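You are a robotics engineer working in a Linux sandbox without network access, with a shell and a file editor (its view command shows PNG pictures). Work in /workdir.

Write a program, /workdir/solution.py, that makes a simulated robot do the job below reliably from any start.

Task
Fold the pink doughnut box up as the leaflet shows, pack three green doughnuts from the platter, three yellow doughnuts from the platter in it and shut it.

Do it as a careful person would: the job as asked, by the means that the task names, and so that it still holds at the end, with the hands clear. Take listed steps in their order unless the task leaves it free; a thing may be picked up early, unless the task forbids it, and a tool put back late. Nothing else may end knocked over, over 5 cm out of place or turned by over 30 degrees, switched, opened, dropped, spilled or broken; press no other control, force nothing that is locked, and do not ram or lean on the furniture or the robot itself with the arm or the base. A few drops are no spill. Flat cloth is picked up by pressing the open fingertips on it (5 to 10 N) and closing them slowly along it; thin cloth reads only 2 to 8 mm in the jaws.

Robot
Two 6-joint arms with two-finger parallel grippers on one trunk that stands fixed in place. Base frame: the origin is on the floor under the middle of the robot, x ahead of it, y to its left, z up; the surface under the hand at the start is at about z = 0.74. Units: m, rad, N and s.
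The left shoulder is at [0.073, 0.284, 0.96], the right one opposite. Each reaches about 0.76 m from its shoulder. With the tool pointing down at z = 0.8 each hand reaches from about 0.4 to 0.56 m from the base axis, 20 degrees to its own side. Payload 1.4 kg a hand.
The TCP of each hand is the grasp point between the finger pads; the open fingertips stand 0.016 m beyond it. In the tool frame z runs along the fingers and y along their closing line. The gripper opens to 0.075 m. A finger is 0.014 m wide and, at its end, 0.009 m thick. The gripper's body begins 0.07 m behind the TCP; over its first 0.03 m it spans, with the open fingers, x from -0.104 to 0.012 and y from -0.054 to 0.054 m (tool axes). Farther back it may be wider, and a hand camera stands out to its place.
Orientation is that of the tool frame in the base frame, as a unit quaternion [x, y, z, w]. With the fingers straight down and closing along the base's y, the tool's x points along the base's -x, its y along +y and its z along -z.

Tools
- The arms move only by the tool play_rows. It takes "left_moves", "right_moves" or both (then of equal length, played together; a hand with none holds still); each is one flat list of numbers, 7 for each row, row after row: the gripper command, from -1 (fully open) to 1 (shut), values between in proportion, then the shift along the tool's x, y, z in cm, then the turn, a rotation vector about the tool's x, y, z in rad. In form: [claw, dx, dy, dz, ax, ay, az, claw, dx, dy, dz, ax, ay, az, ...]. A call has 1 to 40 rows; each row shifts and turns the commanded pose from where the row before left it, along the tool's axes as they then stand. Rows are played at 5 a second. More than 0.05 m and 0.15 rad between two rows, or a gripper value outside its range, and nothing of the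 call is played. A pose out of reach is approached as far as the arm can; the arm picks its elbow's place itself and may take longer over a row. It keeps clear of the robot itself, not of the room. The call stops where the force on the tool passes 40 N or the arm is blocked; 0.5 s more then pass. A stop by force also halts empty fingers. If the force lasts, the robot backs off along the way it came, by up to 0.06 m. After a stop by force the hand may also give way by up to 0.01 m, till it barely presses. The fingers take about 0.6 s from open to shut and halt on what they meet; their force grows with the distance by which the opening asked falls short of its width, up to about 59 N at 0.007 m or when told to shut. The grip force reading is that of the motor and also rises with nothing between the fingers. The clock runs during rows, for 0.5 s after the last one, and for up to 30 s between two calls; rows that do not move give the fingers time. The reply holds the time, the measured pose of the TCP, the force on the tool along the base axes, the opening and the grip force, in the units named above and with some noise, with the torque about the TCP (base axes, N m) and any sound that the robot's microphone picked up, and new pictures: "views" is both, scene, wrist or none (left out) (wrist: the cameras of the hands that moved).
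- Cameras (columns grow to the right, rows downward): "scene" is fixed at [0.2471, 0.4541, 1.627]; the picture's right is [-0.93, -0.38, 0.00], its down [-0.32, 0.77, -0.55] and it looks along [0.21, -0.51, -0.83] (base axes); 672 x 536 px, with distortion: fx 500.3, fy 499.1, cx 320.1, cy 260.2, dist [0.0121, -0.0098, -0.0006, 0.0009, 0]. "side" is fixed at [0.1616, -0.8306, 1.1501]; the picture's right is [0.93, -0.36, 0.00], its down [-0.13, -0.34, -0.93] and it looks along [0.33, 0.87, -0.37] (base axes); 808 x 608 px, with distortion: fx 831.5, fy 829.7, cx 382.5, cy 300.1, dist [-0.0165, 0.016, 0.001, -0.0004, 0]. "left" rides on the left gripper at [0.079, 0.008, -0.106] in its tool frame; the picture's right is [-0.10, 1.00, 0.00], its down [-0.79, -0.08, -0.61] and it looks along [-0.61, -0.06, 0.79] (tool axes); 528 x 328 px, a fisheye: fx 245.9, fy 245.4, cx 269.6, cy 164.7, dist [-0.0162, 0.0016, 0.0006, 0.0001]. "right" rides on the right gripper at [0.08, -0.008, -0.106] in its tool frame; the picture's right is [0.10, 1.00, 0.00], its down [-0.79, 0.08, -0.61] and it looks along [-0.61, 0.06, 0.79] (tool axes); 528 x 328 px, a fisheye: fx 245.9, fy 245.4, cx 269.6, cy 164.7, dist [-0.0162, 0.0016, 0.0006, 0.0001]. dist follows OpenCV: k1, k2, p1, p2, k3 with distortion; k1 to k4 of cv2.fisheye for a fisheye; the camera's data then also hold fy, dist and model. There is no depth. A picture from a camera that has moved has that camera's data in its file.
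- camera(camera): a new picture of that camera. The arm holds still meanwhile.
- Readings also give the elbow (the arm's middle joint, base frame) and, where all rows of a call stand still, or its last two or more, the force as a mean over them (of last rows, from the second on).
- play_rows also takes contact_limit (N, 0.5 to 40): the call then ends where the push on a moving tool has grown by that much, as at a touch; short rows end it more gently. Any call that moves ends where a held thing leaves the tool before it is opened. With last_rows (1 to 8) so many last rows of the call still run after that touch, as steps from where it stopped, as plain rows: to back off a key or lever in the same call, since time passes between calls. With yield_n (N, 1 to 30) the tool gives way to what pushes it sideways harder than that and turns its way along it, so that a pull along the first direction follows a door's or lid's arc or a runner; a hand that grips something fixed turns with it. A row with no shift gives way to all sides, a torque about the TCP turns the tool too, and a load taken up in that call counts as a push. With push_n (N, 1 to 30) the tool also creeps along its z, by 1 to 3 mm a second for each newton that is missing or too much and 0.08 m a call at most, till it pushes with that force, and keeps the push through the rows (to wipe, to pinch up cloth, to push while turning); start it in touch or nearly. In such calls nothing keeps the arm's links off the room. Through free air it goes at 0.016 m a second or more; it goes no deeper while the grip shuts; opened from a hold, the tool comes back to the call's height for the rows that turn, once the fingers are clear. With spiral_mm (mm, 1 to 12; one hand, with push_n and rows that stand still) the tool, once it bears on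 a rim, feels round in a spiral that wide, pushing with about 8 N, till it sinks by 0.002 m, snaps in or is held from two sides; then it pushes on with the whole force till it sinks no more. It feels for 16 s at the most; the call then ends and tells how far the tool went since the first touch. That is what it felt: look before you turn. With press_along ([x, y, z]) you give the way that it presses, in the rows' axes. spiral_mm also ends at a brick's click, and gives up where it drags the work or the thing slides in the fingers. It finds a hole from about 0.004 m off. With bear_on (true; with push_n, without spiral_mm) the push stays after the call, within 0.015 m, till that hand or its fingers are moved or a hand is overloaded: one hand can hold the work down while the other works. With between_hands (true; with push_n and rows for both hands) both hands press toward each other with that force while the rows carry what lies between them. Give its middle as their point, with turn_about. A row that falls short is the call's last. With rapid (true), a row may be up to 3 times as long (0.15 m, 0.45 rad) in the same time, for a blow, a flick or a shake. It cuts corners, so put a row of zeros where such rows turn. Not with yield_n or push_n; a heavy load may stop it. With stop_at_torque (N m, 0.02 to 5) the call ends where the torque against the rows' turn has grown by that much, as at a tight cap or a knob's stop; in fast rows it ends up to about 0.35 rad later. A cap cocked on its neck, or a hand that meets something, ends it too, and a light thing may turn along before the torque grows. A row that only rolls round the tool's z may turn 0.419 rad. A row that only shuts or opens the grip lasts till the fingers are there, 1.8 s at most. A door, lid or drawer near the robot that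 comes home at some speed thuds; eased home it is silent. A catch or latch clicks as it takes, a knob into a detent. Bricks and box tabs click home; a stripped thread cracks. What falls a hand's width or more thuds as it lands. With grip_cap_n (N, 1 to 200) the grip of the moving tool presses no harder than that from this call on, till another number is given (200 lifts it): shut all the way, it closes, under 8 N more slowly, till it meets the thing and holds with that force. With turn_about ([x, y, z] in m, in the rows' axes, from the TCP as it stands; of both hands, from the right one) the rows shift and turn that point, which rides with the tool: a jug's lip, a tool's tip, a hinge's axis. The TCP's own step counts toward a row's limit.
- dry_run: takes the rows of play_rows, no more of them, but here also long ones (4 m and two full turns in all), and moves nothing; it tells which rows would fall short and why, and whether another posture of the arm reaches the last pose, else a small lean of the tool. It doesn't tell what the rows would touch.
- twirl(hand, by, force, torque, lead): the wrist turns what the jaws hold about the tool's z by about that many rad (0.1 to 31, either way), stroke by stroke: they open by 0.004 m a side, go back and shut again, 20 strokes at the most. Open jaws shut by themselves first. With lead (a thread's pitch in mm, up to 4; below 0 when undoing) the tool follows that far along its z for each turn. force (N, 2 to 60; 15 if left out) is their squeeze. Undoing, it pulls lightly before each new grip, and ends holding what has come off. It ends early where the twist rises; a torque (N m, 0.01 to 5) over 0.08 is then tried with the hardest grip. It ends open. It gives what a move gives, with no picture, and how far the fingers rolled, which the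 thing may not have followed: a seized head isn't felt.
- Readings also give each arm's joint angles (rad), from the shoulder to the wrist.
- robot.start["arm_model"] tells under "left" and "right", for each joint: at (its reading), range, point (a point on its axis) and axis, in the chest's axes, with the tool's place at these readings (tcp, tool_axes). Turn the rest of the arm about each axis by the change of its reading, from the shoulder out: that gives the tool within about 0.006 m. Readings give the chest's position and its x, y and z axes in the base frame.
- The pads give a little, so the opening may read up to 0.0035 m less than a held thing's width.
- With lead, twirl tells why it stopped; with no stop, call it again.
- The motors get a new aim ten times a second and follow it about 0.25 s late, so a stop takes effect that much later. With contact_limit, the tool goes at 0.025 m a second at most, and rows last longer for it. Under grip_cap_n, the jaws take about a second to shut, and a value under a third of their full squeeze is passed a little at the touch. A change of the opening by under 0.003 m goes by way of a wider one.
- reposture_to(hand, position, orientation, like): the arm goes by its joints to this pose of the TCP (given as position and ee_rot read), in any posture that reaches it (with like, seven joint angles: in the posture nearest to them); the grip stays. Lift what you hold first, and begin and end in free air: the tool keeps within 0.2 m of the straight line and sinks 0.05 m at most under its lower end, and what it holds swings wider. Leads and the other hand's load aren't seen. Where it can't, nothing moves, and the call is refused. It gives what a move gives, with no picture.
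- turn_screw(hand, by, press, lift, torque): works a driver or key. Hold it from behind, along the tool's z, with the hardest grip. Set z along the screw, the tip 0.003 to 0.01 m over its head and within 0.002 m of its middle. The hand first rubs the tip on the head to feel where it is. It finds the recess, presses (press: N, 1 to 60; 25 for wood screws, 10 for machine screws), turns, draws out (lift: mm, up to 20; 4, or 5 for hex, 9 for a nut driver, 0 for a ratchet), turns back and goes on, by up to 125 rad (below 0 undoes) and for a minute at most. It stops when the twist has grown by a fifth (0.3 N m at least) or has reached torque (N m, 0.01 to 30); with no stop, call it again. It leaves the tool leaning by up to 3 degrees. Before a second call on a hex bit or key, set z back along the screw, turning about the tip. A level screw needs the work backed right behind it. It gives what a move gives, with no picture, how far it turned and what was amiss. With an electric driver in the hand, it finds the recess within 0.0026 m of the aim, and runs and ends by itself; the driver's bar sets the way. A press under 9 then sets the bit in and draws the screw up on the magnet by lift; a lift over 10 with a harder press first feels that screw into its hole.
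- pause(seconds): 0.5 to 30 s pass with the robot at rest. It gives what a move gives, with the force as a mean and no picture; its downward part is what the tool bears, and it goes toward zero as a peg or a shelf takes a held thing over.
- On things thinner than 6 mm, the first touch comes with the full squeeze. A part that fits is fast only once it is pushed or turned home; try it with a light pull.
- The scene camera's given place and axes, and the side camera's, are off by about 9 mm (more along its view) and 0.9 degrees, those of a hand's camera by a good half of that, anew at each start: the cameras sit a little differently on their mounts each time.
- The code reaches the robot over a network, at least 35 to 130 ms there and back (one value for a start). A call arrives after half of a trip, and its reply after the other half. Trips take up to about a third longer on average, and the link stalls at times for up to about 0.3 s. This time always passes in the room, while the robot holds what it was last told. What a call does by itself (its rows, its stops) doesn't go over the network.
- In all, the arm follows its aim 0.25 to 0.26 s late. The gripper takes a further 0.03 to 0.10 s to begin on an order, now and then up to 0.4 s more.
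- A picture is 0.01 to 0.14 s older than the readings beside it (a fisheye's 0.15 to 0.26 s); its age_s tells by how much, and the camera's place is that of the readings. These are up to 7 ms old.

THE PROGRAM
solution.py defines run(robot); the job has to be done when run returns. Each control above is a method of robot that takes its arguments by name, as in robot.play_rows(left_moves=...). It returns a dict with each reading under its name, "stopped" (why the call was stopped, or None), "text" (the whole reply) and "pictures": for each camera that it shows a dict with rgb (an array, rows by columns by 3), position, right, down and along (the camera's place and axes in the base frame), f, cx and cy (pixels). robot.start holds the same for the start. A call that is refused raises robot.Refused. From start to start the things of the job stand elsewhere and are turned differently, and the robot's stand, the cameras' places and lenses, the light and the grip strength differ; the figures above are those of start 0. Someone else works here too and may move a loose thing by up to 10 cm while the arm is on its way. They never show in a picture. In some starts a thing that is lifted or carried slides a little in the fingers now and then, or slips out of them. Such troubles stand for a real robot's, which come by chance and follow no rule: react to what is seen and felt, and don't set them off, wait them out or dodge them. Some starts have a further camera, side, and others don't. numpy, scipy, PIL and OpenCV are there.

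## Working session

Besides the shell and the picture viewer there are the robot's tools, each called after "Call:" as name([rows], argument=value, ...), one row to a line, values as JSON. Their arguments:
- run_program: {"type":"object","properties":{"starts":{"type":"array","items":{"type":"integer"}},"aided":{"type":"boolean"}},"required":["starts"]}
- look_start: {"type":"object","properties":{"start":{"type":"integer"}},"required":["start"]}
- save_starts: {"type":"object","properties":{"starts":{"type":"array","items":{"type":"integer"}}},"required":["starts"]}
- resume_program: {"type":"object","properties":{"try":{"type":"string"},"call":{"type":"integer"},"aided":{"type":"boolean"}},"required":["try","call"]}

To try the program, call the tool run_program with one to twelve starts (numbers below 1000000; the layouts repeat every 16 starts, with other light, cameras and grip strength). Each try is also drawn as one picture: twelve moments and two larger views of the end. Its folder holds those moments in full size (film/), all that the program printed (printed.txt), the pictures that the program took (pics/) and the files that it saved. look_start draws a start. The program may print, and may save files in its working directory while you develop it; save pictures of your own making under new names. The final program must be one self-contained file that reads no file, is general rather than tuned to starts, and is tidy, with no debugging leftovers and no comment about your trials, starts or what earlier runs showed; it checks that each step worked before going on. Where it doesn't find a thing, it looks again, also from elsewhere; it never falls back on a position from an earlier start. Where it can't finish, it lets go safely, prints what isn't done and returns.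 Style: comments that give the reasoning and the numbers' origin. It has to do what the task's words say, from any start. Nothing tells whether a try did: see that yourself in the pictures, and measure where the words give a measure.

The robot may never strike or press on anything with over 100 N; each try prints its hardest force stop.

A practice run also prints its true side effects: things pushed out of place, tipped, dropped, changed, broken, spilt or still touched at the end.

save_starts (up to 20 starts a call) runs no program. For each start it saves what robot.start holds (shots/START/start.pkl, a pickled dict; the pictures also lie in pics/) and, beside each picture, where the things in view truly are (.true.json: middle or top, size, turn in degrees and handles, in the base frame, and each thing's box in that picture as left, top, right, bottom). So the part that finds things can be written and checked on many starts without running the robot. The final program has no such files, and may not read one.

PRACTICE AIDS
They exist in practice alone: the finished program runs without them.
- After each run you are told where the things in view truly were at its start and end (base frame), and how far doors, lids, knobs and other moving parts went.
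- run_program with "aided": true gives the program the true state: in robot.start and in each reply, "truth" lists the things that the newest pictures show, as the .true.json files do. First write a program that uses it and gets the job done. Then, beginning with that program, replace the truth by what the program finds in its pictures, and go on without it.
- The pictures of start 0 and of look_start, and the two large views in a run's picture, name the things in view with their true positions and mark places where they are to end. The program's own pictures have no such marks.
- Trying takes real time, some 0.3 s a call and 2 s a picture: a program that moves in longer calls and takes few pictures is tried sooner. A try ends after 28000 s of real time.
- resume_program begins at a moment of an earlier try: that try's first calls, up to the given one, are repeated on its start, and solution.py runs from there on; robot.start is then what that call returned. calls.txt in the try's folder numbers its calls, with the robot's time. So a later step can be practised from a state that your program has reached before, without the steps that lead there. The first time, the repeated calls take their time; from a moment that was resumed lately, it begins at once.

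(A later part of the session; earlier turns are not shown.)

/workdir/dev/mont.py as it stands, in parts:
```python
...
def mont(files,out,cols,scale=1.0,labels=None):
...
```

Call:
run_program(starts=[112,123,127,120,118,125,114,126], aided=true)

```text
start 112: the program ran to its end; ended at 412 s after 91 calls; force stops 0; side effects: none; picture: runs/085_start112/film.png
truly, at the start (base frame, m): pink doughnut box middle [0.498, 0.026, 0.741], turned -1.0 degrees; green doughnut middle [0.426, -0.251, 0.755], turned 73.0 degrees; pink doughnut box inside top [0.498, 0.028, 0.743], turned -1.0 degrees; green doughnut middle [0.479, -0.348, 0.755], turned -74.0 degrees; green doughnut middle [0.576, -0.296, 0.755], turned -3.0 degrees; yellow doughnut middle [0.553, -0.371, 0.755], turned 68.0 degrees; yellow doughnut middle [0.501, -0.274, 0.755], turned -145.0 degrees; yellow doughnut middle [0.404, -0.326, 0.755], turned 144.0 degrees; pink doughnut box left front ear middle [0.363, -0.08, 0.741], turned to -0.0 degrees (shut 90.0, open 0.0); pink doughnut box left side middle [0.364, 0.027, 0.741], turned to 0.0 degrees (shut 90.0, open 0.0); pink doughnut box left back ear middle [0.365, 0.133, 0.741], turned to 0.0 degrees (shut 90.0, open 0.0); pink doughnut box front wall middle [0.497, -0.08, 0.741], turned to -0.0 degrees (shut 90.0, open 0.0); pink doughnut box wall top middle [0.496, -0.108, 0.741], turned to -0.0 degrees (shut 90.0, open 0.0); pink doughnut box inner wall middle [0.496, -0.136, 0.741], turned to -0.0 degrees (shut 90.0, open 0.0); platter middle [0.49, -0.311, 0.746], turned -107.0 degrees; pink doughnut box back wall middle [0.499, 0.132, 0.741], turned to -0.0 degrees (shut 90.0, open 0.0)
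truly, at the end (base frame, m): pink doughnut box middle [-0.133, 0.336, 0.076], turned -116.0 degrees; green doughnut middle [0.426, -0.251, 0.755], turned 73.0 degrees; green doughnut middle [0.479, -0.348, 0.755], turned -74.0 degrees; green doughnut middle [0.576, -0.296, 0.755], turned -3.0 degrees; yellow doughnut middle [0.553, -0.371, 0.755], turned 68.0 degrees; yellow doughnut middle [0.501, -0.274, 0.755], turned -145.0 degrees; yellow doughnut middle [0.404, -0.326, 0.755], turned 144.0 degrees; platter middle [0.49, -0.311, 0.746], turned -107.0 degrees; purple t-shirt middle [0.475, -0.623, 0.77]; washing basket middle [0.47, -0.615, 0.762], turned -90.0 degrees; box leaflet middle [0.795, 0.068, 0.873], turned -91.0 degrees
truly, parts that move: pink doughnut box left front ear turns from 90 (shut) to 0 (open) degrees: -0 at the start, -35.2 to 146.1 on the way, 84.8 at the end; pink doughnut box left side turns from 90 (shut) to 0 (open) degrees: 0 at the start, 0 to 149.9 on the way, 88.6 at the end; pink doughnut box left back ear turns from 90 (shut) to 0 (open) degrees: 0 at the start, -35.7 to 0.3 on the way, -16.4 at the end; pink doughnut box front wall turns from 90 (shut) to 0 (open) degrees: -0 at the start, -0 to 0.8 on the way, 0.8 at the end; pink doughnut box wall top turns from 90 (shut) to 0 (open) degrees: -0 at the start, -0 to -0 on the way, 0 at the end; pink doughnut box inner wall turns from 90 (shut) to 0 (open) degrees: -0 at the start, -0 to -0 on the way, 0 at the end; pink doughnut box back wall turns from 90 (shut) to 0 (open) degrees: -0 at the start, -0.3 to 0.1 on the way, 0.1 at the end; pink doughnut box left lid wing turns from 90 (shut) to 0 (open) degrees: 0 at the start, 0 to 0 on the way, 0 at the end
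FAILED 2 Failed('the box could not be made out')

start 123: the program ran to its end; ended at 1128 s after 294 calls; force stops 2, the hardest at 40 N; side effects: none; picture: runs/085_start123/film.png
truly, at the start (base frame, m): pink doughnut box middle [0.334, 0.189, 0.741], turned 0.0 degrees; green doughnut middle [0.349, -0.064, 0.755], turned 123.0 degrees; pink doughnut box inside top [0.334, 0.191, 0.743], turned 0.0 degrees; green doughnut middle [0.426, -0.143, 0.755], turned -90.0 degrees; green doughnut middle [0.27, -0.142, 0.755], turned -166.0 degrees; yellow doughnut middle [0.271, -0.064, 0.755], turned -95.0 degrees; yellow doughnut middle [0.348, -0.142, 0.755], turned 52.0 degrees; yellow doughnut middle [0.427, -0.065, 0.755], turned -19.0 degrees; pink doughnut box front wall middle [0.334, 0.083, 0.741], turned to -0.0 degrees (shut 90.0, open 0.0); pink doughnut box wall top middle [0.334, 0.055, 0.741], turned to -0.0 degrees (shut 90.0, open 0.0); platter middle [0.348, -0.103, 0.746], turned 90.0 degrees; pink doughnut box inner wall middle [0.334, 0.027, 0.741], turned to -0.0 degrees (shut 90.0, open 0.0); pink doughnut box left front ear middle [0.2, 0.082, 0.741], turned to -0.0 degrees (shut 90.0, open 0.0); pink doughnut box left side middle [0.201, 0.189, 0.741], turned to 0.0 degrees (shut 90.0, open 0.0); pink doughnut box right front ear middle [0.467, 0.081, 0.741], turned to -0.0 degrees (shut 90.0, open 0.0); pink doughnut box right side middle [0.468, 0.189, 0.741], turned to 0.0 degrees (shut 90.0, open 0.0)
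truly, at the end (base frame, m): pink doughnut box middle [0.391, 0.131, 0.741], turned -3.0 degrees; green doughnut middle [0.327, 0.163, 0.754], turned 149.0 degrees; pink doughnut box inside top [0.391, 0.133, 0.743], turned -3.0 degrees; green doughnut middle [0.451, 0.103, 0.754], turned 108.0 degrees; green doughnut middle [0.392, 0.103, 0.754], turned -166.0 degrees; yellow doughnut middle [0.45, 0.164, 0.754], turned -98.0 degrees; yellow doughnut middle [0.389, 0.166, 0.754], turned -67.0 degrees; yellow doughnut middle [0.322, 0.099, 0.754], turned 70.0 degrees; purple t-shirt middle [0.325, -0.473, 0.77]; washing basket middle [0.32, -0.465, 0.762], turned -90.0 degrees; platter middle [0.348, -0.103, 0.746], turned 90.0 degrees; pink doughnut box left back ear middle [0.314, 0.214, 0.766], turned to 90.0 degrees (shut 90.0, open 0.0); pink doughnut box back wall middle [0.396, 0.212, 0.766], turned to 90.4 degrees (shut 90.0, open 0.0); pink doughnut box left lid wing middle [0.286, 0.14, 0.768], turned to 87.9 degrees (shut 90.0, open 0.0); pink doughnut box left side middle [0.282, 0.138, 0.766], turned to 89.5 degrees (shut 90.0, open 0.0); pink doughnut box lid middle [0.391, 0.136, 0.787], turned to 91.9 degrees (shut 90.0, open 0.0)
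truly, parts that move: pink doughnut box front wall turns from 90 (shut) to 0 (open) degrees: -0 at the start, -0 to 91 on the way, 89.5 at the end; pink doughnut box wall top turns from 90 (shut) to 0 (open) degrees: -0 at the start, -0 to 97.6 on the way, 82 at the end; pink doughnut box inner wall turns from 90 (shut) to 0 (open) degrees: -0 at the start, -0 to 109.3 on the way, 97 at the end; pink doughnut box left front ear turns from 90 (shut) to 0 (open) degrees: -0 at the start, -33.5 to 140.4 on the way, 89.6 at the end; pink doughnut box left side turns from 90 (shut) to 0 (open) degrees: 0 at the start, 0 to 149.4 on the way, 89.5 at the end; pink doughnut box right front ear turns from 90 (shut) to 0 (open) degrees: -0 at the start, -43.3 to 139.6 on the way, 89.6 at the end; pink doughnut box right side turns from 90 (shut) to 0 (open) degrees: 0 at the start, 0 to 151.9 on the way, 88.8 at the end; pink doughnut box back wall turns from 90 (shut) to 0 (open) degrees: -0 at the start, -1.6 to 90.5 on the way, 90.4 at the end
ALL DONE

start 127: the program ran to its end; ended at 1253 s after 319 calls; force stops 0; side effects: box lid is still touched; box flap is still touched; picture: runs/085_start127/film.png
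truly, at the start (base frame, m): pink doughnut box middle [0.499, 0.125, 0.741], turned -4.0 degrees; green doughnut middle [0.407, -0.294, 0.755], turned 163.0 degrees; pink doughnut box inside top [0.5, 0.127, 0.743], turned -4.0 degrees; green doughnut middle [0.452, -0.144, 0.755], turned 88.0 degrees; green doughnut middle [0.504, -0.241, 0.755], turned 16.0 degrees; yellow doughnut middle [0.482, -0.316, 0.755], turned -125.0 degrees; yellow doughnut middle [0.43, -0.219, 0.755], turned -55.0 degrees; yellow doughnut middle [0.527, -0.166, 0.755], turned 158.0 degrees; pink doughnut box left front ear middle [0.359, 0.027, 0.741], turned to -0.0 degrees (shut 90.0, open 0.0); pink doughnut box left side middle [0.366, 0.135, 0.741], turned to 0.0 degrees (shut 90.0, open 0.0); purple t-shirt middle [0.475, -0.573, 0.77]; washing basket middle [0.47, -0.565, 0.762], turned -90.0 degrees; pink doughnut box front wall middle [0.492, 0.019, 0.741], turned to -0.0 degrees (shut 90.0, open 0.0); pink doughnut box wall top middle [0.49, -0.009, 0.741], turned to -0.0 degrees (shut 90.0, open 0.0); pink doughnut box inner wall middle [0.488, -0.036, 0.741], turned to -0.0 degrees (shut 90.0, open 0.0); pink doughnut box left back ear middle [0.374, 0.24, 0.741], turned to 0.0 degrees (shut 90.0, open 0.0)
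truly, at the end (base frame, m): pink doughnut box middle [0.402, 0.023, 0.741], turned 5.0 degrees; green doughnut middle [0.458, 0.066, 0.754], turned -176.0 degrees; pink doughnut box inside top [0.402, 0.025, 0.743], turned 5.0 degrees; green doughnut middle [0.336, 0.053, 0.754], turned 38.0 degrees; green doughnut middle [0.4, -0.002, 0.754], turned -176.0 degrees; yellow doughnut middle [0.463, 0.004, 0.754], turned -180.0 degrees; yellow doughnut middle [0.339, -0.012, 0.754], turned 165.0 degrees; yellow doughnut middle [0.396, 0.061, 0.754], turned 11.0 degrees; pink doughnut box lid flap middle [0.391, 0.146, 0.94], turned to 75.4 degrees (shut 90.0, open 0.0); pink doughnut box lid middle [0.39, 0.148, 0.857], turned to 23.4 degrees (shut 90.0, open 0.0); pink doughnut box left lid wing middle [0.283, 0.121, 0.863], turned to 74.9 degrees (shut 90.0, open 0.0); pink doughnut box right lid wing middle [0.498, 0.141, 0.864], turned to 82.8 degrees (shut 90.0, open 0.0); pink doughnut box back wall middle [0.393, 0.119, 0.762], turned to 54.8 degrees (shut 90.0, open 0.0); pink doughnut box left back ear middle [0.313, 0.095, 0.767], turned to 86.5 degrees (shut 90.0, open 0.0); pink doughnut box right back ear middle [0.476, 0.111, 0.767], turned to 86.5 degrees (shut 90.0, open 0.0); pink doughnut box left side middle [0.293, 0.013, 0.766], turned to 88.7 degrees (shut 90.0, open 0.0)
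truly, parts that move: pink doughnut box left front ear turns from 90 (shut) to 0 (open) degrees: -0 at the start, -29.9 to 140.7 on the way, 89.9 at the end; pink doughnut box left side turns from 90 (shut) to 0 (open) degrees: 0 at the start, 0 to 148.6 on the way, 88.7 at the end; pink doughnut box front wall turns from 90 (shut) to 0 (open) degrees: -0 at the start, -0 to 91.2 on the way, 89.5 at the end; pink doughnut box wall top turns from 90 (shut) to 0 (open) degrees: -0 at the start, -0 to 97.9 on the way, 80.8 at the end; pink doughnut box inner wall turns from 90 (shut) to 0 (open) degrees: -0 at the start, -0 to 110.2 on the way, 98.3 at the end; pink doughnut box left back ear turns from 90 (shut) to 0 (open) degrees: 0 at the start, -30.5 to 144.5 on the way, 86.5 at the end; pink doughnut box left lid wing turns from 90 (shut) to 0 (open) degrees: 0 at the start, 0 to 139.2 on the way, 74.9 at the end; pink doughnut box back wall turns from 90 (shut) to 0 (open) degrees: -0 at the start, -0.3 to 86.9 on the way, 54.8 at the end
FAILED 9 Failed('the lid does not stay shut')

start 120: the program ran to its end; ended at 1148 s after 291 calls; force stops 2, the hardest at 42 N; side effects: box green was dropped, not set down; picture: runs/085_start120/film.png
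truly, at the start (base frame, m): pink doughnut box middle [0.456, 0.35, 0.741], turned 4.0 degrees; green doughnut middle [0.322, 0.01, 0.755], turned 119.0 degrees; pink doughnut box inside top [0.456, 0.351, 0.743], turned 4.0 degrees; green doughnut middle [0.362, -0.141, 0.755], turned -165.0 degrees; green doughnut middle [0.417, -0.046, 0.755], turned 48.0 degrees; yellow doughnut middle [0.437, -0.121, 0.755], turned -94.0 degrees; yellow doughnut middle [0.397, 0.03, 0.755], turned -170.0 degrees; yellow doughnut middle [0.342, -0.066, 0.755], turned -23.0 degrees; pink doughnut box left front ear middle [0.329, 0.234, 0.741], turned to -0.0 degrees (shut 90.0, open 0.0); purple t-shirt middle [0.425, -0.423, 0.77]; pink doughnut box wall top middle [0.464, 0.216, 0.741], turned to -0.0 degrees (shut 90.0, open 0.0); pink doughnut box front wall middle [0.463, 0.243, 0.741], turned to -0.0 degrees (shut 90.0, open 0.0); pink doughnut box inner wall middle [0.466, 0.188, 0.741], turned to -0.0 degrees (shut 90.0, open 0.0); washing basket middle [0.42, -0.415, 0.762], turned -90.0 degrees; pink doughnut box left side middle [0.323, 0.341, 0.741], turned to 0.0 degrees (shut 90.0, open 0.0); pink doughnut box right front ear middle [0.596, 0.251, 0.741], turned to -0.0 degrees (shut 90.0, open 0.0)
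truly, at the end (base frame, m): pink doughnut box middle [0.391, 0.117, 0.741], turned 3.0 degrees; green doughnut middle [0.454, 0.095, 0.754], turned 98.0 degrees; pink doughnut box inside top [0.391, 0.119, 0.743], turned 3.0 degrees; green doughnut middle [0.317, 0.084, 0.754], turned -103.0 degrees; green doughnut middle [0.397, 0.101, 0.754], turned -125.0 degrees; yellow doughnut middle [0.452, 0.155, 0.754], turned -33.0 degrees; yellow doughnut middle [0.33, 0.147, 0.754], turned 164.0 degrees; yellow doughnut middle [0.392, 0.156, 0.754], turned 128.0 degrees; pink doughnut box lid flap middle [0.384, 0.283, 0.927], turned to 77.0 degrees (shut 90.0, open 0.0); pink doughnut box lid middle [0.384, 0.266, 0.845], turned to 20.5 degrees (shut 90.0, open 0.0); pink doughnut box left lid wing middle [0.276, 0.246, 0.856], turned to 74.9 degrees (shut 90.0, open 0.0); pink doughnut box right lid wing middle [0.492, 0.256, 0.856], turned to 82.9 degrees (shut 90.0, open 0.0); purple t-shirt middle [0.425, -0.423, 0.77]; pink doughnut box back wall middle [0.387, 0.216, 0.759], turned to 44.2 degrees (shut 90.0, open 0.0); pink doughnut box left back ear middle [0.306, 0.194, 0.767], turned to 85.2 degrees (shut 90.0, open 0.0); pink doughnut box right back ear middle [0.47, 0.201, 0.767], turned to 85.3 degrees (shut 90.0, open 0.0)
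truly, parts that move: pink doughnut box left front ear turns from 90 (shut) to 0 (open) degrees: -0 at the start, -30.1 to 144.1 on the way, 89.9 at the end; pink doughnut box wall top turns from 90 (shut) to 0 (open) degrees: -0 at the start, -0 to 97.7 on the way, 80.7 at the end; pink doughnut box front wall turns from 90 (shut) to 0 (open) degrees: -0 at the start, -0 to 90.7 on the way, 89.5 at the end; pink doughnut box inner wall turns from 90 (shut) to 0 (open) degrees: -0 at the start, -0 to 108.2 on the way, 98.3 at the end; pink doughnut box left side turns from 90 (shut) to 0 (open) degrees: 0 at the start, 0 to 148.7 on the way, 88.7 at the end; pink doughnut box right front ear turns from 90 (shut) to 0 (open) degrees: -0 at the start, -42.4 to 136.8 on the way, 89.6 at the end; pink doughnut box left back ear turns from 90 (shut) to 0 (open) degrees: 0 at the start, -30.6 to 144.1 on the way, 85.2 at the end; pink doughnut box back wall turns from 90 (shut) to 0 (open) degrees: -0 at the start, -1.6 to 74.6 on the way, 44.2 at the end
FAILED 9 Failed('the box could not be made out')

start 118: the program ran to its end; ended at 1382 s after 364 calls; force stops 2, the hardest at 40 N; side effects: none; picture: runs/085_start118/film.png
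truly, at the start (base frame, m): pink doughnut box middle [0.411, 0.333, 0.741], turned 7.0 degrees; green doughnut middle [0.388, -0.13, 0.755], turned -53.0 degrees; pink doughnut box inside top [0.41, 0.335, 0.743], turned 7.0 degrees; green doughnut middle [0.305, -0.057, 0.755], turned 94.0 degrees; green doughnut middle [0.46, -0.046, 0.755], turned 18.0 degrees; yellow doughnut middle [0.383, -0.052, 0.755], turned -124.0 degrees; yellow doughnut middle [0.31, -0.135, 0.755], turned 165.0 degrees; yellow doughnut middle [0.466, -0.124, 0.755], turned 89.0 degrees; purple t-shirt middle [0.375, -0.473, 0.77]; washing basket middle [0.37, -0.465, 0.762], turned -90.0 degrees; pink doughnut box left front ear middle [0.291, 0.21, 0.741], turned to -0.0 degrees (shut 90.0, open 0.0); pink doughnut box inner wall middle [0.431, 0.173, 0.741], turned to -0.0 degrees (shut 90.0, open 0.0); pink doughnut box wall top middle [0.427, 0.2, 0.741], turned to -0.0 degrees (shut 90.0, open 0.0); pink doughnut box front wall middle [0.424, 0.227, 0.741], turned to -0.0 degrees (shut 90.0, open 0.0); pink doughnut box left side middle [0.278, 0.316, 0.741], turned to 0.0 degrees (shut 90.0, open 0.0); folded purple t-shirt middle [0.669, -0.448, 0.771], turned -179.0 degrees
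truly, at the end (base frame, m): pink doughnut box middle [0.389, 0.131, 0.741], turned -2.0 degrees; green doughnut middle [0.448, 0.162, 0.754], turned -179.0 degrees; pink doughnut box inside top [0.389, 0.133, 0.743], turned -2.0 degrees; green doughnut middle [0.321, 0.103, 0.754], turned -157.0 degrees; green doughnut middle [0.383, 0.106, 0.754], turned 106.0 degrees; yellow doughnut middle [0.33, 0.172, 0.754], turned -107.0 degrees; yellow doughnut middle [0.451, 0.106, 0.754], turned -155.0 degrees; yellow doughnut middle [0.387, 0.174, 0.754], turned -119.0 degrees; purple t-shirt middle [0.375, -0.473, 0.77]; washing basket middle [0.37, -0.465, 0.762], turned -90.0 degrees; pink doughnut box left back ear middle [0.31, 0.212, 0.766], turned to 89.8 degrees (shut 90.0, open 0.0); pink doughnut box back wall middle [0.392, 0.212, 0.766], turned to 90.3 degrees (shut 90.0, open 0.0); platter middle [0.386, -0.091, 0.746], turned -86.0 degrees; pink doughnut box right back ear middle [0.473, 0.206, 0.766], turned to 89.8 degrees (shut 90.0, open 0.0); pink doughnut box left lid wing middle [0.284, 0.137, 0.768], turned to 87.9 degrees (shut 90.0, open 0.0); pink doughnut box left side middle [0.279, 0.135, 0.766], turned to 89.5 degrees (shut 90.0, open 0.0)
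truly, parts that move: pink doughnut box left front ear turns from 90 (shut) to 0 (open) degrees: -0 at the start, -27.8 to 142.2 on the way, 89.6 at the end; pink doughnut box inner wall turns from 90 (shut) to 0 (open) degrees: -0 at the start, -0 to 109 on the way, 99 at the end; pink doughnut box wall top turns from 90 (shut) to 0 (open) degrees: -0 at the start, -0.1 to 97.5 on the way, 80.1 at the end; pink doughnut box front wall turns from 90 (shut) to 0 (open) degrees: -0 at the start, -0 to 91 on the way, 89.5 at the end; pink doughnut box left side turns from 90 (shut) to 0 (open) degrees: 0 at the start, 0 to 147.9 on the way, 89.5 at the end; pink doughnut box left back ear turns from 90 (shut) to 0 (open) degrees: 0 at the start, -27.8 to 145.7 on the way, 89.8 at the end; pink doughnut box back wall turns from 90 (shut) to 0 (open) degrees: -0 at the start, -1.5 to 90.5 on the way, 90.3 at the end; pink doughnut box right front ear turns from 90 (shut) to 0 (open) degrees: -0 at the start, -44.4 to 133.3 on the way, 89.6 at the end
ALL DONE

start 125: the program ran to its end; ended at 1156 s after 315 calls; force stops 0; side effects: none; picture: runs/085_start125/film.png
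truly, at the start (base frame, m): pink doughnut box middle [0.398, 0.18, 0.741], turned 34.0 degrees; green doughnut middle [0.357, -0.176, 0.755], turned -53.0 degrees; pink doughnut box inside top [0.397, 0.182, 0.743], turned 34.0 degrees; green doughnut middle [0.274, -0.103, 0.755], turned 94.0 degrees; green doughnut middle [0.43, -0.093, 0.755], turned 18.0 degrees; yellow doughnut middle [0.352, -0.098, 0.755], turned -124.0 degrees; yellow doughnut middle [0.435, -0.171, 0.755], turned 89.0 degrees; yellow doughnut middle [0.279, -0.181, 0.755], turned 165.0 degrees; pink doughnut box left side middle [0.287, 0.106, 0.741], turned to 0.0 degrees (shut 90.0, open 0.0); platter middle [0.355, -0.137, 0.746], turned -86.0 degrees; pink doughnut box left back ear middle [0.228, 0.194, 0.741], turned to 0.0 degrees (shut 90.0, open 0.0); pink doughnut box left front ear middle [0.347, 0.017, 0.741], turned to -0.0 degrees (shut 90.0, open 0.0); pink doughnut box back wall middle [0.338, 0.268, 0.741], turned to -0.0 degrees (shut 90.0, open 0.0); pink doughnut box front wall middle [0.457, 0.092, 0.741], turned to -0.0 degrees (shut 90.0, open 0.0); pink doughnut box wall top middle [0.473, 0.069, 0.741], turned to -0.0 degrees (shut 90.0, open 0.0); pink doughnut box inner wall middle [0.488, 0.046, 0.741], turned to -0.0 degrees (shut 90.0, open 0.0)
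truly, at the end (base frame, m): pink doughnut box middle [0.382, 0.134, 0.741], turned -2.0 degrees; green doughnut middle [0.444, 0.164, 0.754], turned -57.0 degrees; pink doughnut box inside top [0.382, 0.135, 0.743], turned -2.0 degrees; green doughnut middle [0.314, 0.107, 0.754], turned -23.0 degrees; green doughnut middle [0.275, -0.103, 0.755], turned 94.0 degrees; yellow doughnut middle [0.323, 0.168, 0.754], turned -106.0 degrees; yellow doughnut middle [0.444, 0.11, 0.754], turned -140.0 degrees; yellow doughnut middle [0.279, -0.181, 0.755], turned 165.0 degrees; platter middle [0.355, -0.137, 0.746], turned -86.0 degrees; pink doughnut box left front ear middle [0.299, 0.058, 0.767], turned to 89.7 degrees (shut 90.0, open 0.0); pink doughnut box lid flap middle [0.389, 0.358, 0.891], turned to 77.1 degrees (shut 90.0, open 0.0); pink doughnut box wall top middle [0.379, 0.055, 0.791], turned to 82.0 degrees (shut 90.0, open 0.0); pink doughnut box front wall middle [0.379, 0.052, 0.766], turned to 89.5 degrees (shut 90.0, open 0.0); pink doughnut box inner wall middle [0.38, 0.059, 0.767], turned to 97.1 degrees (shut 90.0, open 0.0); pink doughnut box left lid wing middle [0.281, 0.305, 0.838], turned to 82.0 degrees (shut 90.0, open 0.0); pink doughnut box left side middle [0.273, 0.137, 0.766], turned to 88.7 degrees (shut 90.0, open 0.0)
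truly, parts that move: pink doughnut box left side turns from 90 (shut) to 0 (open) degrees: 0 at the start, 0 to 150.1 on the way, 88.7 at the end; pink doughnut box left back ear turns from 90 (shut) to 0 (open) degrees: 0 at the start, -36.7 to 145.5 on the way, 84.7 at the end; pink doughnut box left front ear turns from 90 (shut) to 0 (open) degrees: -0 at the start, -36.3 to 145.6 on the way, 89.7 at the end; pink doughnut box back wall turns from 90 (shut) to 0 (open) degrees: -0 at the start, -1.5 to 40.4 on the way, 37.5 at the end; pink doughnut box front wall turns from 90 (shut) to 0 (open) degrees: -0 at the start, -0 to 90.6 on the way, 89.5 at the end; pink doughnut box wall top turns from 90 (shut) to 0 (open) degrees: -0 at the start, -0 to 97.3 on the way, 82 at the end; pink doughnut box inner wall turns from 90 (shut) to 0 (open) degrees: -0 at the start, -0 to 108.6 on the way, 97.1 at the end; pink doughnut box lid turns from 90 (shut) to 0 (open) degrees: -0 at the start, -0.1 to 16 on the way, 4.4 at the end
FAILED 8 Failed('not all doughnuts are in the box')

start 114: the program ran to its end; ended at 1024 s after 261 calls; force stops 0; side effects: none; picture: runs/085_start114/film.png
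truly, at the start (base frame, m): pink doughnut box middle [0.403, 0.178, 0.741], turned -12.0 degrees; green doughnut middle [0.382, -0.198, 0.755], turned -28.0 degrees; pink doughnut box inside top [0.403, 0.18, 0.743], turned -12.0 degrees; green doughnut middle [0.276, -0.167, 0.755], turned 119.0 degrees; green doughnut middle [0.413, -0.092, 0.755], turned 43.0 degrees; yellow doughnut middle [0.45, -0.161, 0.755], turned 114.0 degrees; yellow doughnut middle [0.313, -0.236, 0.755], turned -170.0 degrees; yellow doughnut middle [0.344, -0.13, 0.755], turned -99.0 degrees; pink doughnut box front wall middle [0.381, 0.074, 0.741], turned to -0.0 degrees (shut 90.0, open 0.0); pink doughnut box left front ear middle [0.25, 0.1, 0.741], turned to -0.0 degrees (shut 90.0, open 0.0); pink doughnut box wall top middle [0.376, 0.047, 0.741], turned to -0.0 degrees (shut 90.0, open 0.0); pink doughnut box inner wall middle [0.37, 0.02, 0.741], turned to -0.0 degrees (shut 90.0, open 0.0); pink doughnut box left side middle [0.272, 0.205, 0.741], turned to 0.0 degrees (shut 90.0, open 0.0); platter middle [0.363, -0.164, 0.746], turned -61.0 degrees; pink doughnut box right front ear middle [0.512, 0.046, 0.741], turned to -0.0 degrees (shut 90.0, open 0.0); pink doughnut box back wall middle [0.424, 0.282, 0.741], turned to -0.0 degrees (shut 90.0, open 0.0)
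truly, at the end (base frame, m): pink doughnut box middle [0.37, 0.119, 0.741], turned -2.0 degrees; pink doughnut box inside top [0.37, 0.121, 0.743], turned -2.0 degrees; green doughnut middle [0.37, 0.091, 0.754], turned 178.0 degrees; yellow doughnut middle [0.431, 0.093, 0.754], turned -38.0 degrees; yellow doughnut middle [0.378, 0.154, 0.754], turned 130.0 degrees; purple t-shirt middle [0.375, -0.523, 0.77]; washing basket middle [0.37, -0.515, 0.762], turned -90.0 degrees; platter middle [0.364, -0.164, 0.746], turned -61.0 degrees; pink doughnut box left back ear middle [0.291, 0.2, 0.766], turned to 89.7 degrees (shut 90.0, open 0.0); pink doughnut box back wall middle [0.372, 0.201, 0.766], turned to 90.2 degrees (shut 90.0, open 0.0); pink doughnut box right back ear middle [0.454, 0.195, 0.766], turned to 89.7 degrees (shut 90.0, open 0.0); pink doughnut box left lid wing middle [0.265, 0.125, 0.768], turned to 87.8 degrees (shut 90.0, open 0.0); pink doughnut box lid middle [0.37, 0.124, 0.787], turned to 92.2 degrees (shut 90.0, open 0.0); pink doughnut box left side middle [0.261, 0.123, 0.766], turned to 89.5 degrees (shut 90.0, open 0.0); pink doughnut box left front ear middle [0.287, 0.043, 0.766], turned to 89.6 degrees (shut 90.0, open 0.0); pink doughnut box wall top middle [0.367, 0.041, 0.791], turned to 82.1 degrees (shut 90.0, open 0.0)
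truly, parts that move: pink doughnut box front wall turns from 90 (shut) to 0 (open) degrees: -0 at the start, -0 to 90.9 on the way, 89.5 at the end; pink doughnut box left front ear turns from 90 (shut) to 0 (open) degrees: -0 at the start, -30.7 to 143.1 on the way, 89.6 at the end; pink doughnut box wall top turns from 90 (shut) to 0 (open) degrees: -0 at the start, -0 to 98.1 on the way, 82.1 at the end; pink doughnut box inner wall turns from 90 (shut) to 0 (open) degrees: -0 at the start, -0 to 108.6 on the way, 96.9 at the end; pink doughnut box left side turns from 90 (shut) to 0 (open) degrees: 0 at the start, 0 to 148.8 on the way, 89.5 at the end; pink doughnut box right front ear turns from 90 (shut) to 0 (open) degrees: -0 at the start, -42.4 to 139.1 on the way, 89.6 at the end; pink doughnut box back wall turns from 90 (shut) to 0 (open) degrees: -0 at the start, -1.7 to 90.5 on the way, 90.2 at the end; pink doughnut box left back ear turns from 90 (shut) to 0 (open) degrees: 0 at the start, -31.2 to 143.9 on the way, 89.7 at the end
ALL DONE

start 126: the program ran to its end; ended at 1242 s after 333 calls; force stops 4, the hardest at 40 N; side effects: none; picture: runs/085_start126/film.png
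truly, at the start (base frame, m): pink doughnut box middle [0.449, 0.244, 0.741], turned -5.0 degrees; green doughnut middle [0.445, -0.131, 0.755], turned -69.0 degrees; pink doughnut box inside top [0.449, 0.245, 0.743], turned -5.0 degrees; green doughnut middle [0.385, -0.039, 0.755], turned 78.0 degrees; green doughnut middle [0.537, -0.07, 0.755], turned 2.0 degrees; yellow doughnut middle [0.522, -0.147, 0.755], turned 73.0 degrees; yellow doughnut middle [0.369, -0.115, 0.755], turned 149.0 degrees; yellow doughnut middle [0.461, -0.054, 0.755], turned -140.0 degrees; purple t-shirt middle [0.425, -0.473, 0.77]; pink doughnut box left front ear middle [0.307, 0.148, 0.741], turned to -0.0 degrees (shut 90.0, open 0.0); washing basket middle [0.42, -0.465, 0.762], turned -90.0 degrees; pink doughnut box front wall middle [0.44, 0.138, 0.741], turned to -0.0 degrees (shut 90.0, open 0.0); pink doughnut box wall top middle [0.437, 0.11, 0.741], turned to -0.0 degrees (shut 90.0, open 0.0); pink doughnut box left side middle [0.316, 0.255, 0.741], turned to 0.0 degrees (shut 90.0, open 0.0); pink doughnut box inner wall middle [0.435, 0.083, 0.741], turned to -0.0 degrees (shut 90.0, open 0.0); pink doughnut box left back ear middle [0.326, 0.361, 0.741], turned to 0.0 degrees (shut 90.0, open 0.0)
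truly, at the end (base frame, m): pink doughnut box middle [0.387, 0.057, 0.741], turned 1.0 degrees; green doughnut middle [0.447, 0.096, 0.754], turned 34.0 degrees; pink doughnut box inside top [0.387, 0.059, 0.743], turned 1.0 degrees; green doughnut middle [0.316, 0.028, 0.754], turned 21.0 degrees; green doughnut middle [0.384, 0.09, 0.754], turned -26.0 degrees; yellow doughnut middle [0.321, 0.087, 0.754], turned -28.0 degrees; yellow doughnut middle [0.462, 0.038, 0.754], turned -145.0 degrees; yellow doughnut middle [0.387, 0.029, 0.754], turned 135.0 degrees; pink doughnut box lid flap middle [0.384, 0.233, 0.922], turned to 76.9 degrees (shut 90.0, open 0.0); pink doughnut box lid middle [0.384, 0.212, 0.841], turned to 20.6 degrees (shut 90.0, open 0.0); pink doughnut box left lid wing middle [0.275, 0.196, 0.853], turned to 75.3 degrees (shut 90.0, open 0.0); pink doughnut box right lid wing middle [0.491, 0.199, 0.853], turned to 82.9 degrees (shut 90.0, open 0.0); pink doughnut box back wall middle [0.385, 0.158, 0.758], turned to 41.2 degrees (shut 90.0, open 0.0); pink doughnut box left back ear middle [0.304, 0.137, 0.767], turned to 84.8 degrees (shut 90.0, open 0.0); pink doughnut box right back ear middle [0.468, 0.14, 0.767], turned to 84.8 degrees (shut 90.0, open 0.0); pink doughnut box wall top middle [0.388, -0.021, 0.791], turned to 80.8 degrees (shut 90.0, open 0.0)
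truly, parts that move: pink doughnut box left front ear turns from 90 (shut) to 0 (open) degrees: -0 at the start, -34 to 143.7 on the way, 89.9 at the end; pink doughnut box front wall turns from 90 (shut) to 0 (open) degrees: -0 at the start, -0 to 90.7 on the way, 89.5 at the end; pink doughnut box wall top turns from 90 (shut) to 0 (open) degrees: -0 at the start, -0 to 97.6 on the way, 80.8 at the end; pink doughnut box left side turns from 90 (shut) to 0 (open) degrees: 0 at the start, 0 to 149.6 on the way, 88.7 at the end; pink doughnut box inner wall turns from 90 (shut) to 0 (open) degrees: -0 at the start, -0 to 104.8 on the way, 98.2 at the end; pink doughnut box left back ear turns from 90 (shut) to 0 (open) degrees: 0 at the start, -34.5 to 144.6 on the way, 84.8 at the end; pink doughnut box left lid wing turns from 90 (shut) to 0 (open) degrees: 0 at the start, 0 to 139.1 on the way, 75.3 at the end; pink doughnut box back wall turns from 90 (shut) to 0 (open) degrees: -0 at the start, -1.5 to 75.2 on the way, 41.2 at the end
FAILED 9 Failed('the lid does not stay shut')
```

```bash
cd /workdir; tail -32 runs/085_start112/log.txt | cut -c1-140; for s in 127 120 126 114; do echo == $s; sed -n '/DONE 8/,$p' runs/085_start$s/log.txt | cut -c1-170; done
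```

```text
    look 47 0.93 off[11,1,-3]
  39 pinch fs>14 at[400,277,4] fs=12
    look 48 0.89 off[8,2,-12]
    51 no card sq46 l[116,-2,29] e[5,-2,-11] F[0,1,-2] w0.3 box[-16,1,-23] fs=9
    look 54 0.67 off[8,1,-12] fs4/9 dfs=6
    look 55 0.93 off[11,2,-8]
  47 fold fs>11 at[392,280,-36]
    look 56 0.89 off[7,2,-13]
    look 62 0.87 off[10,3,-4] fs6/17 dfs=6
    look 63 0.95 off[11,1,-3] dfs=2
  55 pinch fs>18 at[380,280,-65] fs=17
    look 64 0.96 off[8,5,-4]
    look 67 0.94 off[7,2,-12]
  63 carry  at[402,279,-5]
    look 68 0.88 off[6,1,-12]
    look 73 0.92 off[8,1,-6]
  67 fold fs>89 at[435,281,1] fs=89 ffe=-20 fbe=-20
DONE 1 fold_sides call 73 t295 cpu65
    look 78 0.85 nfe89/85
  73 twist nfe>89 at[430,282,-3] nfe=85
    look 79 0.90 off[7,2,-7]
    look 82 0.82 off[6,4,-10]
  78 carry  at[364,291,-3]
    look 83 0.75 off[7,1,-16]
    look 87 0.00 off[20,58,-539] fs90/75 ffe42/91 dffe=8
  TXT 88 heard: thud
    look 88 0.00 off[490,-39,2026] dffe=8
    look 89 0.00 off[490,-39,2026] dffe=8
    look 90 0.00 off[490,-39,2026] dffe=8
    look 91 0.00 off[490,-39,2026] dffe=8
  82 twist ffe>85 Failed at[365,289,-9] ffe=91 fs=75
FAILED 2 turning the front ears in Failed('the box could not be made out') 
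== 127
DONE 8 pack call 298 t1178 cpu259
  298 shut  at[384,140,25]
    look 317 0.41 off[7,-48,-6] bw90/75 lid86/29 fbe81/88 nw83/75 dlid=2
    look 318 0.17 off[-14,107,-3] bw89/54 lid52/35 lf73/115 nw83/75 dlid=4
    look 319 0.57 off[14,145,1] bw90/55 lid30/23
FAILED 9 shutting the lid Failed('the lid does not stay shut') 
== 120
DONE 8 pack call 266 t1058 cpu209
  TXT 279 stopped in row 5 (left hand): the force on the tool passed its li
    279 shut l[-4,-59,133] e[0,0,0] F[0,0,0] w0.1 box[3,-82,69] lid=37 nw=75
  266 shut  at[380,201,-34]
    look 286 0.29 off[43,-50,0] bw91/74 lid86/28 nw84/75 dlid=2
    look 288 0.37 off[-3,97,6] bw82/44 lid96/20 fbe76/85 nw84/75
    look 289 0.19 off[1,90,-39] bw89/44 lid89/20 nw84/75 dlid=3
    look 290 0.36 off[-4,94,20] bw91/44 lid85/20 nw85/75
    look 291 0.45 off[-3,91,11] bw96/44 lid80/20 nw85/75
FAILED 9 shutting the lid Failed('the box could not be made out') 
== 126
DONE 8 pack call 308 t1150 cpu220
  TXT 321 stopped in row 5 (left hand): the force on the tool passed its li
    321 shut l[-1,-59,132] e[0,0,0] F[0,0,0] w0.0 box[7,-84,2] lid=38 nw=75
  308 shut  at[385,138,-12]
    look 328 0.39 off[24,-26,2] bw90/75 lid85/28 nw83/75 nbe77/88 dlid=2
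    look 330 0.46 off[5,147,7] bw92/41 lid99/25 lf74/114 nw85/75 dlid=7
    look 331 0.16 off[-10,85,139] bw91/41 lid85/21 nw84/75 nbe78/85 dlid=2
    look 332 0.24 off[-5,97,60] bw93/41 lid83/21 nw85/75 nbe77/85
    look 333 0.52 off[-4,97,15] bw94/41 lid83/21 nw86/75 nbe77/85
FAILED 9 shutting the lid Failed('the lid does not stay shut') 
== 114
DONE 8 pack call 241 t959 cpu190
  241 shut  at[371,138,6]
    look 260 0.84 lf74/88
DONE 9 shut_lid call 260 t1019 cpu194
```

```bash
cd /workdir && ls runs/085_start126/film runs/085_start126/pics | tail -40; sed -n '300,335p' runs/085_start126/calls.txt | cut -c1-150; cat dev/mont.py
```

```text
315_right.json
315_right.png
320_right.json
320_right.png
321_right.json
321_right.png
326_right.json
326_right.png
330_right.json
330_right.png
331_right.json
331_right.png
336_right.json
336_right.png
341_right.json
341_right.png
342_right.json
342_right.png
347_right.json
347_right.png
351_right.json
351_right.png
352_right.json
352_right.png
358_right.json
358_right.png
362_right.json
362_right.png
363_right.json
363_right.png
383_left.json
383_left.png
385_left.json
385_left.png
386_left.json
386_left.png
387_left.json
387_left.png
388_left.json
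388_left.png
300 1130.1 s play_rows
301 1131.8 s play_rows
302 1135.3 s play_rows
303 1136.8 s play_rows
304 1140.8 s play_rows
305 1143.4 s play_rows
306 1145.3 s play_rows
307 1146.8 s play_rows
308 1149.8 s play_rows
309 1155.8 s play_rows
310 1159.3 s play_rows
311 1161.0 s play_rows
312 1168.2 s play_rows
313 1170.1 s play_rows
314 1172.0 s play_rows
315 1173.7 s play_rows
316 1175.4 s play_rows
317 1178.7 s play_rows
318 1180.8 s play_rows
319 1182.7 s play_rows
320 1185.5 s play_rows
321 1187.0 s play_rows
322 1188.2 s play_rows
323 1189.6 s play_rows
324 1192.0 s play_rows
325 1192.8 s reposture_to
326 1195.5 s play_rows
327 1204.1 s pause
328 1204.3 s camera
329 1208.6 s reposture_to
330 1211.7 s play_rows
331 1221.5 s play_rows
332 1233.0 s play_rows
333 1242.2 s play_rows
import sys,cv2,numpy as np
def mont(files,out,cols,scale=1.0,labels=None):
    ims=[]
    for i,f in enumerate(files):
        im=cv2.imread(f) if isinstance(f,str) else f
        if im is None: im=np.zeros((100,100,3),np.uint8)
        if scale!=1: im=cv2.resize(im,None,fx=scale,fy=scale,interpolation=cv2.INTER_AREA if scale<1 else cv2.INTER_CUBIC)
        im=im.copy()
        if labels: cv2.putText(im,str(labels[i]),(4,16),0,0.5,(0,255,255),1)
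        ims.append(im)
    h=max(i.shape[0] for i in ims);w=max(i.shape[1] for i in ims)
    rows=(len(ims)+cols-1)//cols
    M=np.zeros((rows*h,cols*w,3),np.uint8)
    for k,im in enumerate(ims):
        M[k//cols*h:k//cols*h+im.shape[0],k%cols*w:k%cols*w+im.shape[1]]=im
    cv2.imwrite(out,M)
if __name__=='__main__':
    mont(sys.argv[4:],sys.argv[1],int(sys.argv[2]),float(sys.argv[3]),[f.split('/')[-1][:-4] for f in sys.argv[4:]])
```

```bash
cd /workdir && for s in 127 120 126 114 123 118; do echo == $s; sed -n '/DONE 5/,/DONE 7/p' runs/085_start$s/log.txt | grep -E "fold|lift_back|raise|nw=" | cut -c1-130;  sed -n '/DONE 7/,/DONE 8/p' runs/085_start$s/log.txt | grep -E "pack_one" | cut -c1-100; done
```

```text
== 127
DONE 5 fold_back_ears call 162 t630 cpu130
  166 pinch nw>14 at[471,166,5] nw=16
  173 fold nw>83 at[457,169,-3] nw=82
  190 fold fw>83 at[385,252,-12] fw=83
  203 fold lf>78 at[383,244,-14] lf=77
  221 lift_back  at[375,144,-2] bw=14 lid=5
  225 raise_back  at[373,149,1] bw=40
DONE 7 fold_back call 230 t943 cpu189
  230 pack_one  at[377,146,2] fbe=85
  241 pack_one  at[377,146,2]
  248 pack_one  at[383,151,36] bw=38
  258 pack_one  at[375,152,-2]
  268 pack_one  at[387,146,21]
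  278 pack_one  at[385,147,14]
  288 pack_one  at[385,145,17]
== 120
DONE 5 fold_back_ears call 120 t512 cpu102
  124 pinch nw>17 at[420,196,-14] nw=18
  131 fold nw>83 at[412,197,-24] nw=81
  148 fold fw>83 at[376,254,3] fw=83
  161 fold lf>77 at[379,246,1] lf=77
    177 lift_back l[27,283,19] e[0,0,-1] F[0,0,0] w2.0 box[0,-2,0] lf=90
  174 lift_back  at[370,194,-6] lf=77
  186 lift_back  at[371,198,1] bw=15
  190 raise_back  at[372,198,7] bw=41
DONE 7 fold_back call 195 t815 cpu154
  195 pack_one  at[372,197,7] fbe=85
  206 pack_one  at[379,204,10] bw=39
  217 pack_one  at[370,210,-27]
  227 pack_one  at[378,204,-32]
  238 pack_one  at[378,204,-32]
  245 pack_one  at[383,206,-14]
  255 pack_one  at[383,211,-29]
== 126
DONE 5 fold_back_ears call 131 t542 cpu108
    look 142 0.85 dnw=4
    look 150 0.85 dnw=4
    look 165 0.81 dnw=5
  165 pinch nw>19 at[424,168,20] nw=19
  173 fold nw>83 at[411,172,20] nw=82
  204 fold fw>83 at[380,246,-1] fw=83
  217 fold lf>26 at[382,233,-1] lf=28
  224 fold lf>75 at[386,229,1] lf=76
  238 lift_back  at[371,145,-11] bw=16
  242 raise_back  at[371,146,-2] bw=42
DONE 7 fold_back call 247 t961 cpu183
  247 pack_one  at[371,149,-9] fbe=85
  258 pack_one  at[377,150,1]
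  268 pack_one  at[374,151,-17] bw=39
  278 pack_one  at[387,147,-9] bw=38
  288 pack_one  at[387,143,14]
  298 pack_one  at[390,144,12]
== 114
DONE 5 fold_back_ears call 113 t481 cpu95
  113 pinch nw>2 at[394,166,27] nw=2
  120 pinch nw>16 at[392,165,26] nw=17
  127 fold nw>83 at[389,166,19] nw=83
  144 fold fw>83 at[379,250,-11] fw=83
  157 fold lf>77 at[378,243,-12] lf=76
  170 lift_back  at[372,147,-12] bw=14
  174 raise_back  at[371,151,0] bw=36
DONE 7 fold_back call 179 t763 cpu147
  179 pack_one  at[373,147,-7] fbe=84
  190 pack_one  at[374,163,-12] bw=33
  201 pack_one  at[366,152,17]
  211 pack_one  at[363,151,17]
  221 pack_one  at[371,142,0] lid=10
  231 pack_one  at[371,144,9]
== 123
DONE 5 fold_back_ears call 128 t531 cpu99
  128 pinch nw>11 at[377,169,-9] nw=11
  135 pinch nw>19 at[374,169,-7] nw=19
  142 fold nw>83 at[373,169,-8] nw=83
  166 fold fw>84 at[373,244,29] fw=84
  179 fold lf>76 at[373,233,30] lf=76
    195 lift_back l[27,284,18] e[0,0,0] F[0,0,0] w1.8 box[0,-2,0] lf=90
  192 lift_back  at[370,139,-3] lf=76
  204 lift_back  at[371,144,-4] bw=16
  208 raise_back  at[370,147,9] nbe=85 bw=42
DONE 7 fold_back call 213 t867 cpu153
  213 pack_one  at[368,147,0] fbe=85 fs=89
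  224 pack_one  at[376,146,-5]
  234 pack_one  at[373,152,-30] bw=40
  244 pack_one  at[377,145,-53] lid=2
  254 pack_one  at[378,144,-41]
  264 pack_one  at[379,146,-41]
== 118
DONE 5 fold_back_ears call 182 t725 cpu136
  182 pinch nw>11 at[394,165,52] nw=10
    look 196 0.89 dnw=3
  189 pinch nw>17 at[393,164,47] nw=18
  196 fold nw>84 at[388,165,45] nw=83
  213 fold fw>6 at[377,241,15]
  231 fold fw>84 at[382,249,-6] fw=83
  254 fold lf>77 at[383,250,-20] lf=77
  268 lift_back  at[373,146,-11] bw=14
  272 raise_back  at[374,147,12] bw=40
DONE 7 fold_back call 277 t1077 cpu195
  277 pack_one  Again at[374,147,12]
  279 pack_one  Again at[374,147,12]
  281 pack_one  at[370,150,-23] fbe=85 fs=89
  291 pack_one  Again at[370,150,-23]
  293 pack_one  at[372,156,-21] bw=37
  303 pack_one  at[364,156,-3]
  313 pack_one  Again at[364,156,-3]
  314 pack_one  at[369,151,-3]
  324 pack_one  at[368,150,22]
  334 pack_one  at[365,146,-30] lid=6
```

```bash
cd /workdir && ls runs/085_start126/film; python3 - <<'E'
import sys,glob;sys.path.insert(0,'dev');from mont import mont
f=[]
for s in (126,127,120):
    g=sorted(glob.glob(f'runs/085_start{s}/film/*.png'));print(g[-4:]);f+=g[-2:]
mont(f,'view/a.png',3,0.6)
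E
```

```text
00_0s.png
01_47s.png
02_85s.png
03_138s.png
04_205s.png
05_297s.png
06_375s.png
07_533s.png
08_742s.png
09_915s.png
10_1074s.png
11_1242s.png
['runs/085_start126/film/08_742s.png', 'runs/085_start126/film/09_915s.png', 'runs/085_start126/film/10_1074s.png', 'runs/085_start126/film/11_1242s.png']
['runs/085_start127/film/08_767s.png', 'runs/085_start127/film/09_907s.png', 'runs/085_start127/film/10_1084s.png', 'runs/085_start127/film/11_1253s.png']
['runs/085_start120/film/08_660s.png', 'runs/085_start120/film/09_917s.png', 'runs/085_start120/film/10_1023s.png', 'runs/085_start120/film/11_1148s.png']
```

View /workdir/view/a.png

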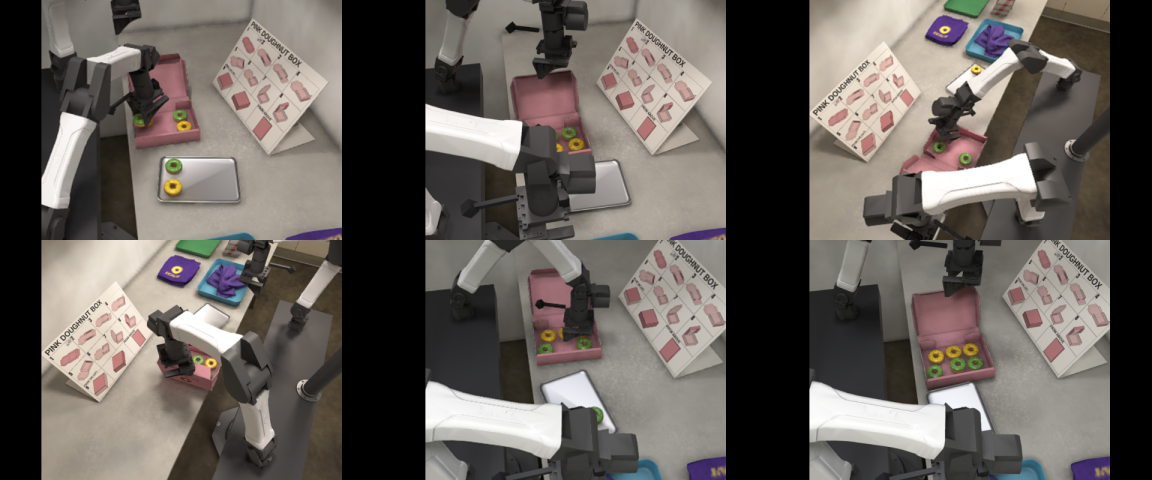

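```bash
cd /workdir && for s in 081_start101 082_start97 082_start99; do echo == $s; sed -n '/DONE 8/,$p' runs/$s/log.txt | cut -c1-170; done; for s in 123 118; do sed -n '/DONE 8/,$p' runs/085_start$s/log.txt | cut -c1-170; done
```

```text
== 081_start101
DONE 8 pack call 242 t904 cpu159
    247 shut l[-2,90,179] e[-2,-1,0] F[0,1,0] w0.0 box[3,-2,6] lid=15
    249 shut l[-2,42,162] e[-2,-6,-2] F[0,2,4] w0.0 box[3,-1,6] lid=21
    251 shut l[-3,11,134] e[-3,-4,-4] F[0,1,5] w0.0 box[3,-1,6] lid=41
    253 shut l[-3,-9,112] e[-3,-3,-3] F[0,2,4] w0.0 box[3,-2,6] lid=56 nw=87
    256 shut l[-5,-25,91] e[-5,1,-6] F[0,2,4] w0.0 box[3,-6,-12] lid=68
    258 shut r[1,-68,73] e[1,2,3] F[0,-4,1] w0.1 box[2,-6,-12] lf=117
    260 shut l[-5,-29,79] e[-5,11,2] F[0,5,9] w0.0 box[3,-6,-12] lid=75
    264 shut l[-5,-35,50] e[-5,7,-6] F[0,4,10] w0.0 box[2,-7,-12] lid=92 lf=88 bw=90
  242 shut  at[384,143,-1]
    look 269 0.85 lf77/88
DONE 9 shut_lid call 269 t964 cpu164
== 082_start97
DONE 8 pack call 255 t1018 cpu192
    260 shut l[-2,89,177] e[-2,-1,-3] F[0,1,-2] w0.0 box[3,-1,1] lid=8
    262 shut l[-1,42,162] e[-1,-6,-2] F[0,1,2] w0.0 box[3,-1,1] lid=22
    264 shut l[-2,12,133] e[-2,-3,-6] F[0,1,4] w0.0 box[3,-1,1] lid=42
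    266 shut l[-3,-10,109] e[-3,-3,-6] F[0,1,3] w0.0 box[3,-2,1] lid=58 nw=87
    269 shut l[-3,-24,88] e[-3,2,-9] F[0,2,3] w0.0 box[2,-4,1] lid=71
    271 shut r[1,-70,68] e[1,0,-2] F[0,-4,1] w0.1 box[2,-4,1] lf=108
    273 shut l[-3,-29,74] e[-3,11,-2] F[0,4,8] w0.0 box[2,-4,1] lf=104 lid=79
    277 shut l[-4,-34,52] e[-4,8,-5] F[0,4,11] w0.0 box[2,-7,1] lid=92 lf=88 bw=90
  255 shut  at[373,157,-57]
    look 282 0.80 lf73/88
DONE 9 shut_lid call 282 t1081 cpu198
== 082_start99
DONE 8 pack call 279 t1053 cpu208
    284 shut l[1,90,180] e[1,-1,0] F[0,1,0] w0.0 box[2,-2,15] lid=15
    286 shut l[1,42,166] e[1,-7,2] F[0,2,3] w0.0 box[2,-2,15] lid=21
    288 shut l[0,12,134] e[0,-3,-4] F[0,1,4] w0.0 box[2,-2,15] lid=41
    290 shut l[0,-9,112] e[0,-2,-3] F[0,2,4] w0.0 box[2,-2,15] lid=56 nw=86
    293 shut l[0,-25,91] e[0,1,-6] F[0,2,4] w0.0 box[1,-7,15] lid=68
    295 shut r[3,-68,70] e[3,2,0] F[0,-4,1] w0.1 box[1,-6,15] lf=117
    297 shut l[-1,-30,77] e[-1,10,1] F[0,5,9] w0.0 box[1,-6,15] lid=76
    301 shut l[-1,-36,51] e[-1,6,-6] F[0,4,10] w0.0 box[1,-9,-2] lid=92 lf=88 bw=90
  279 shut  at[381,153,-48]
    look 306 0.83 lf74/88
DONE 9 shut_lid call 306 t1114 cpu215
DONE 8 pack call 274 t1059 cpu188
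  274 shut  at[374,141,-61]
    look 293 0.82 lf73/88
DONE 9 shut_lid call 293 t1121 cpu194
DONE 8 pack call 344 t1315 cpu267
  344 shut  at[362,142,-35]
    look 363 0.85 lf75/88
DONE 9 shut_lid call 363 t1376 cpu272
```

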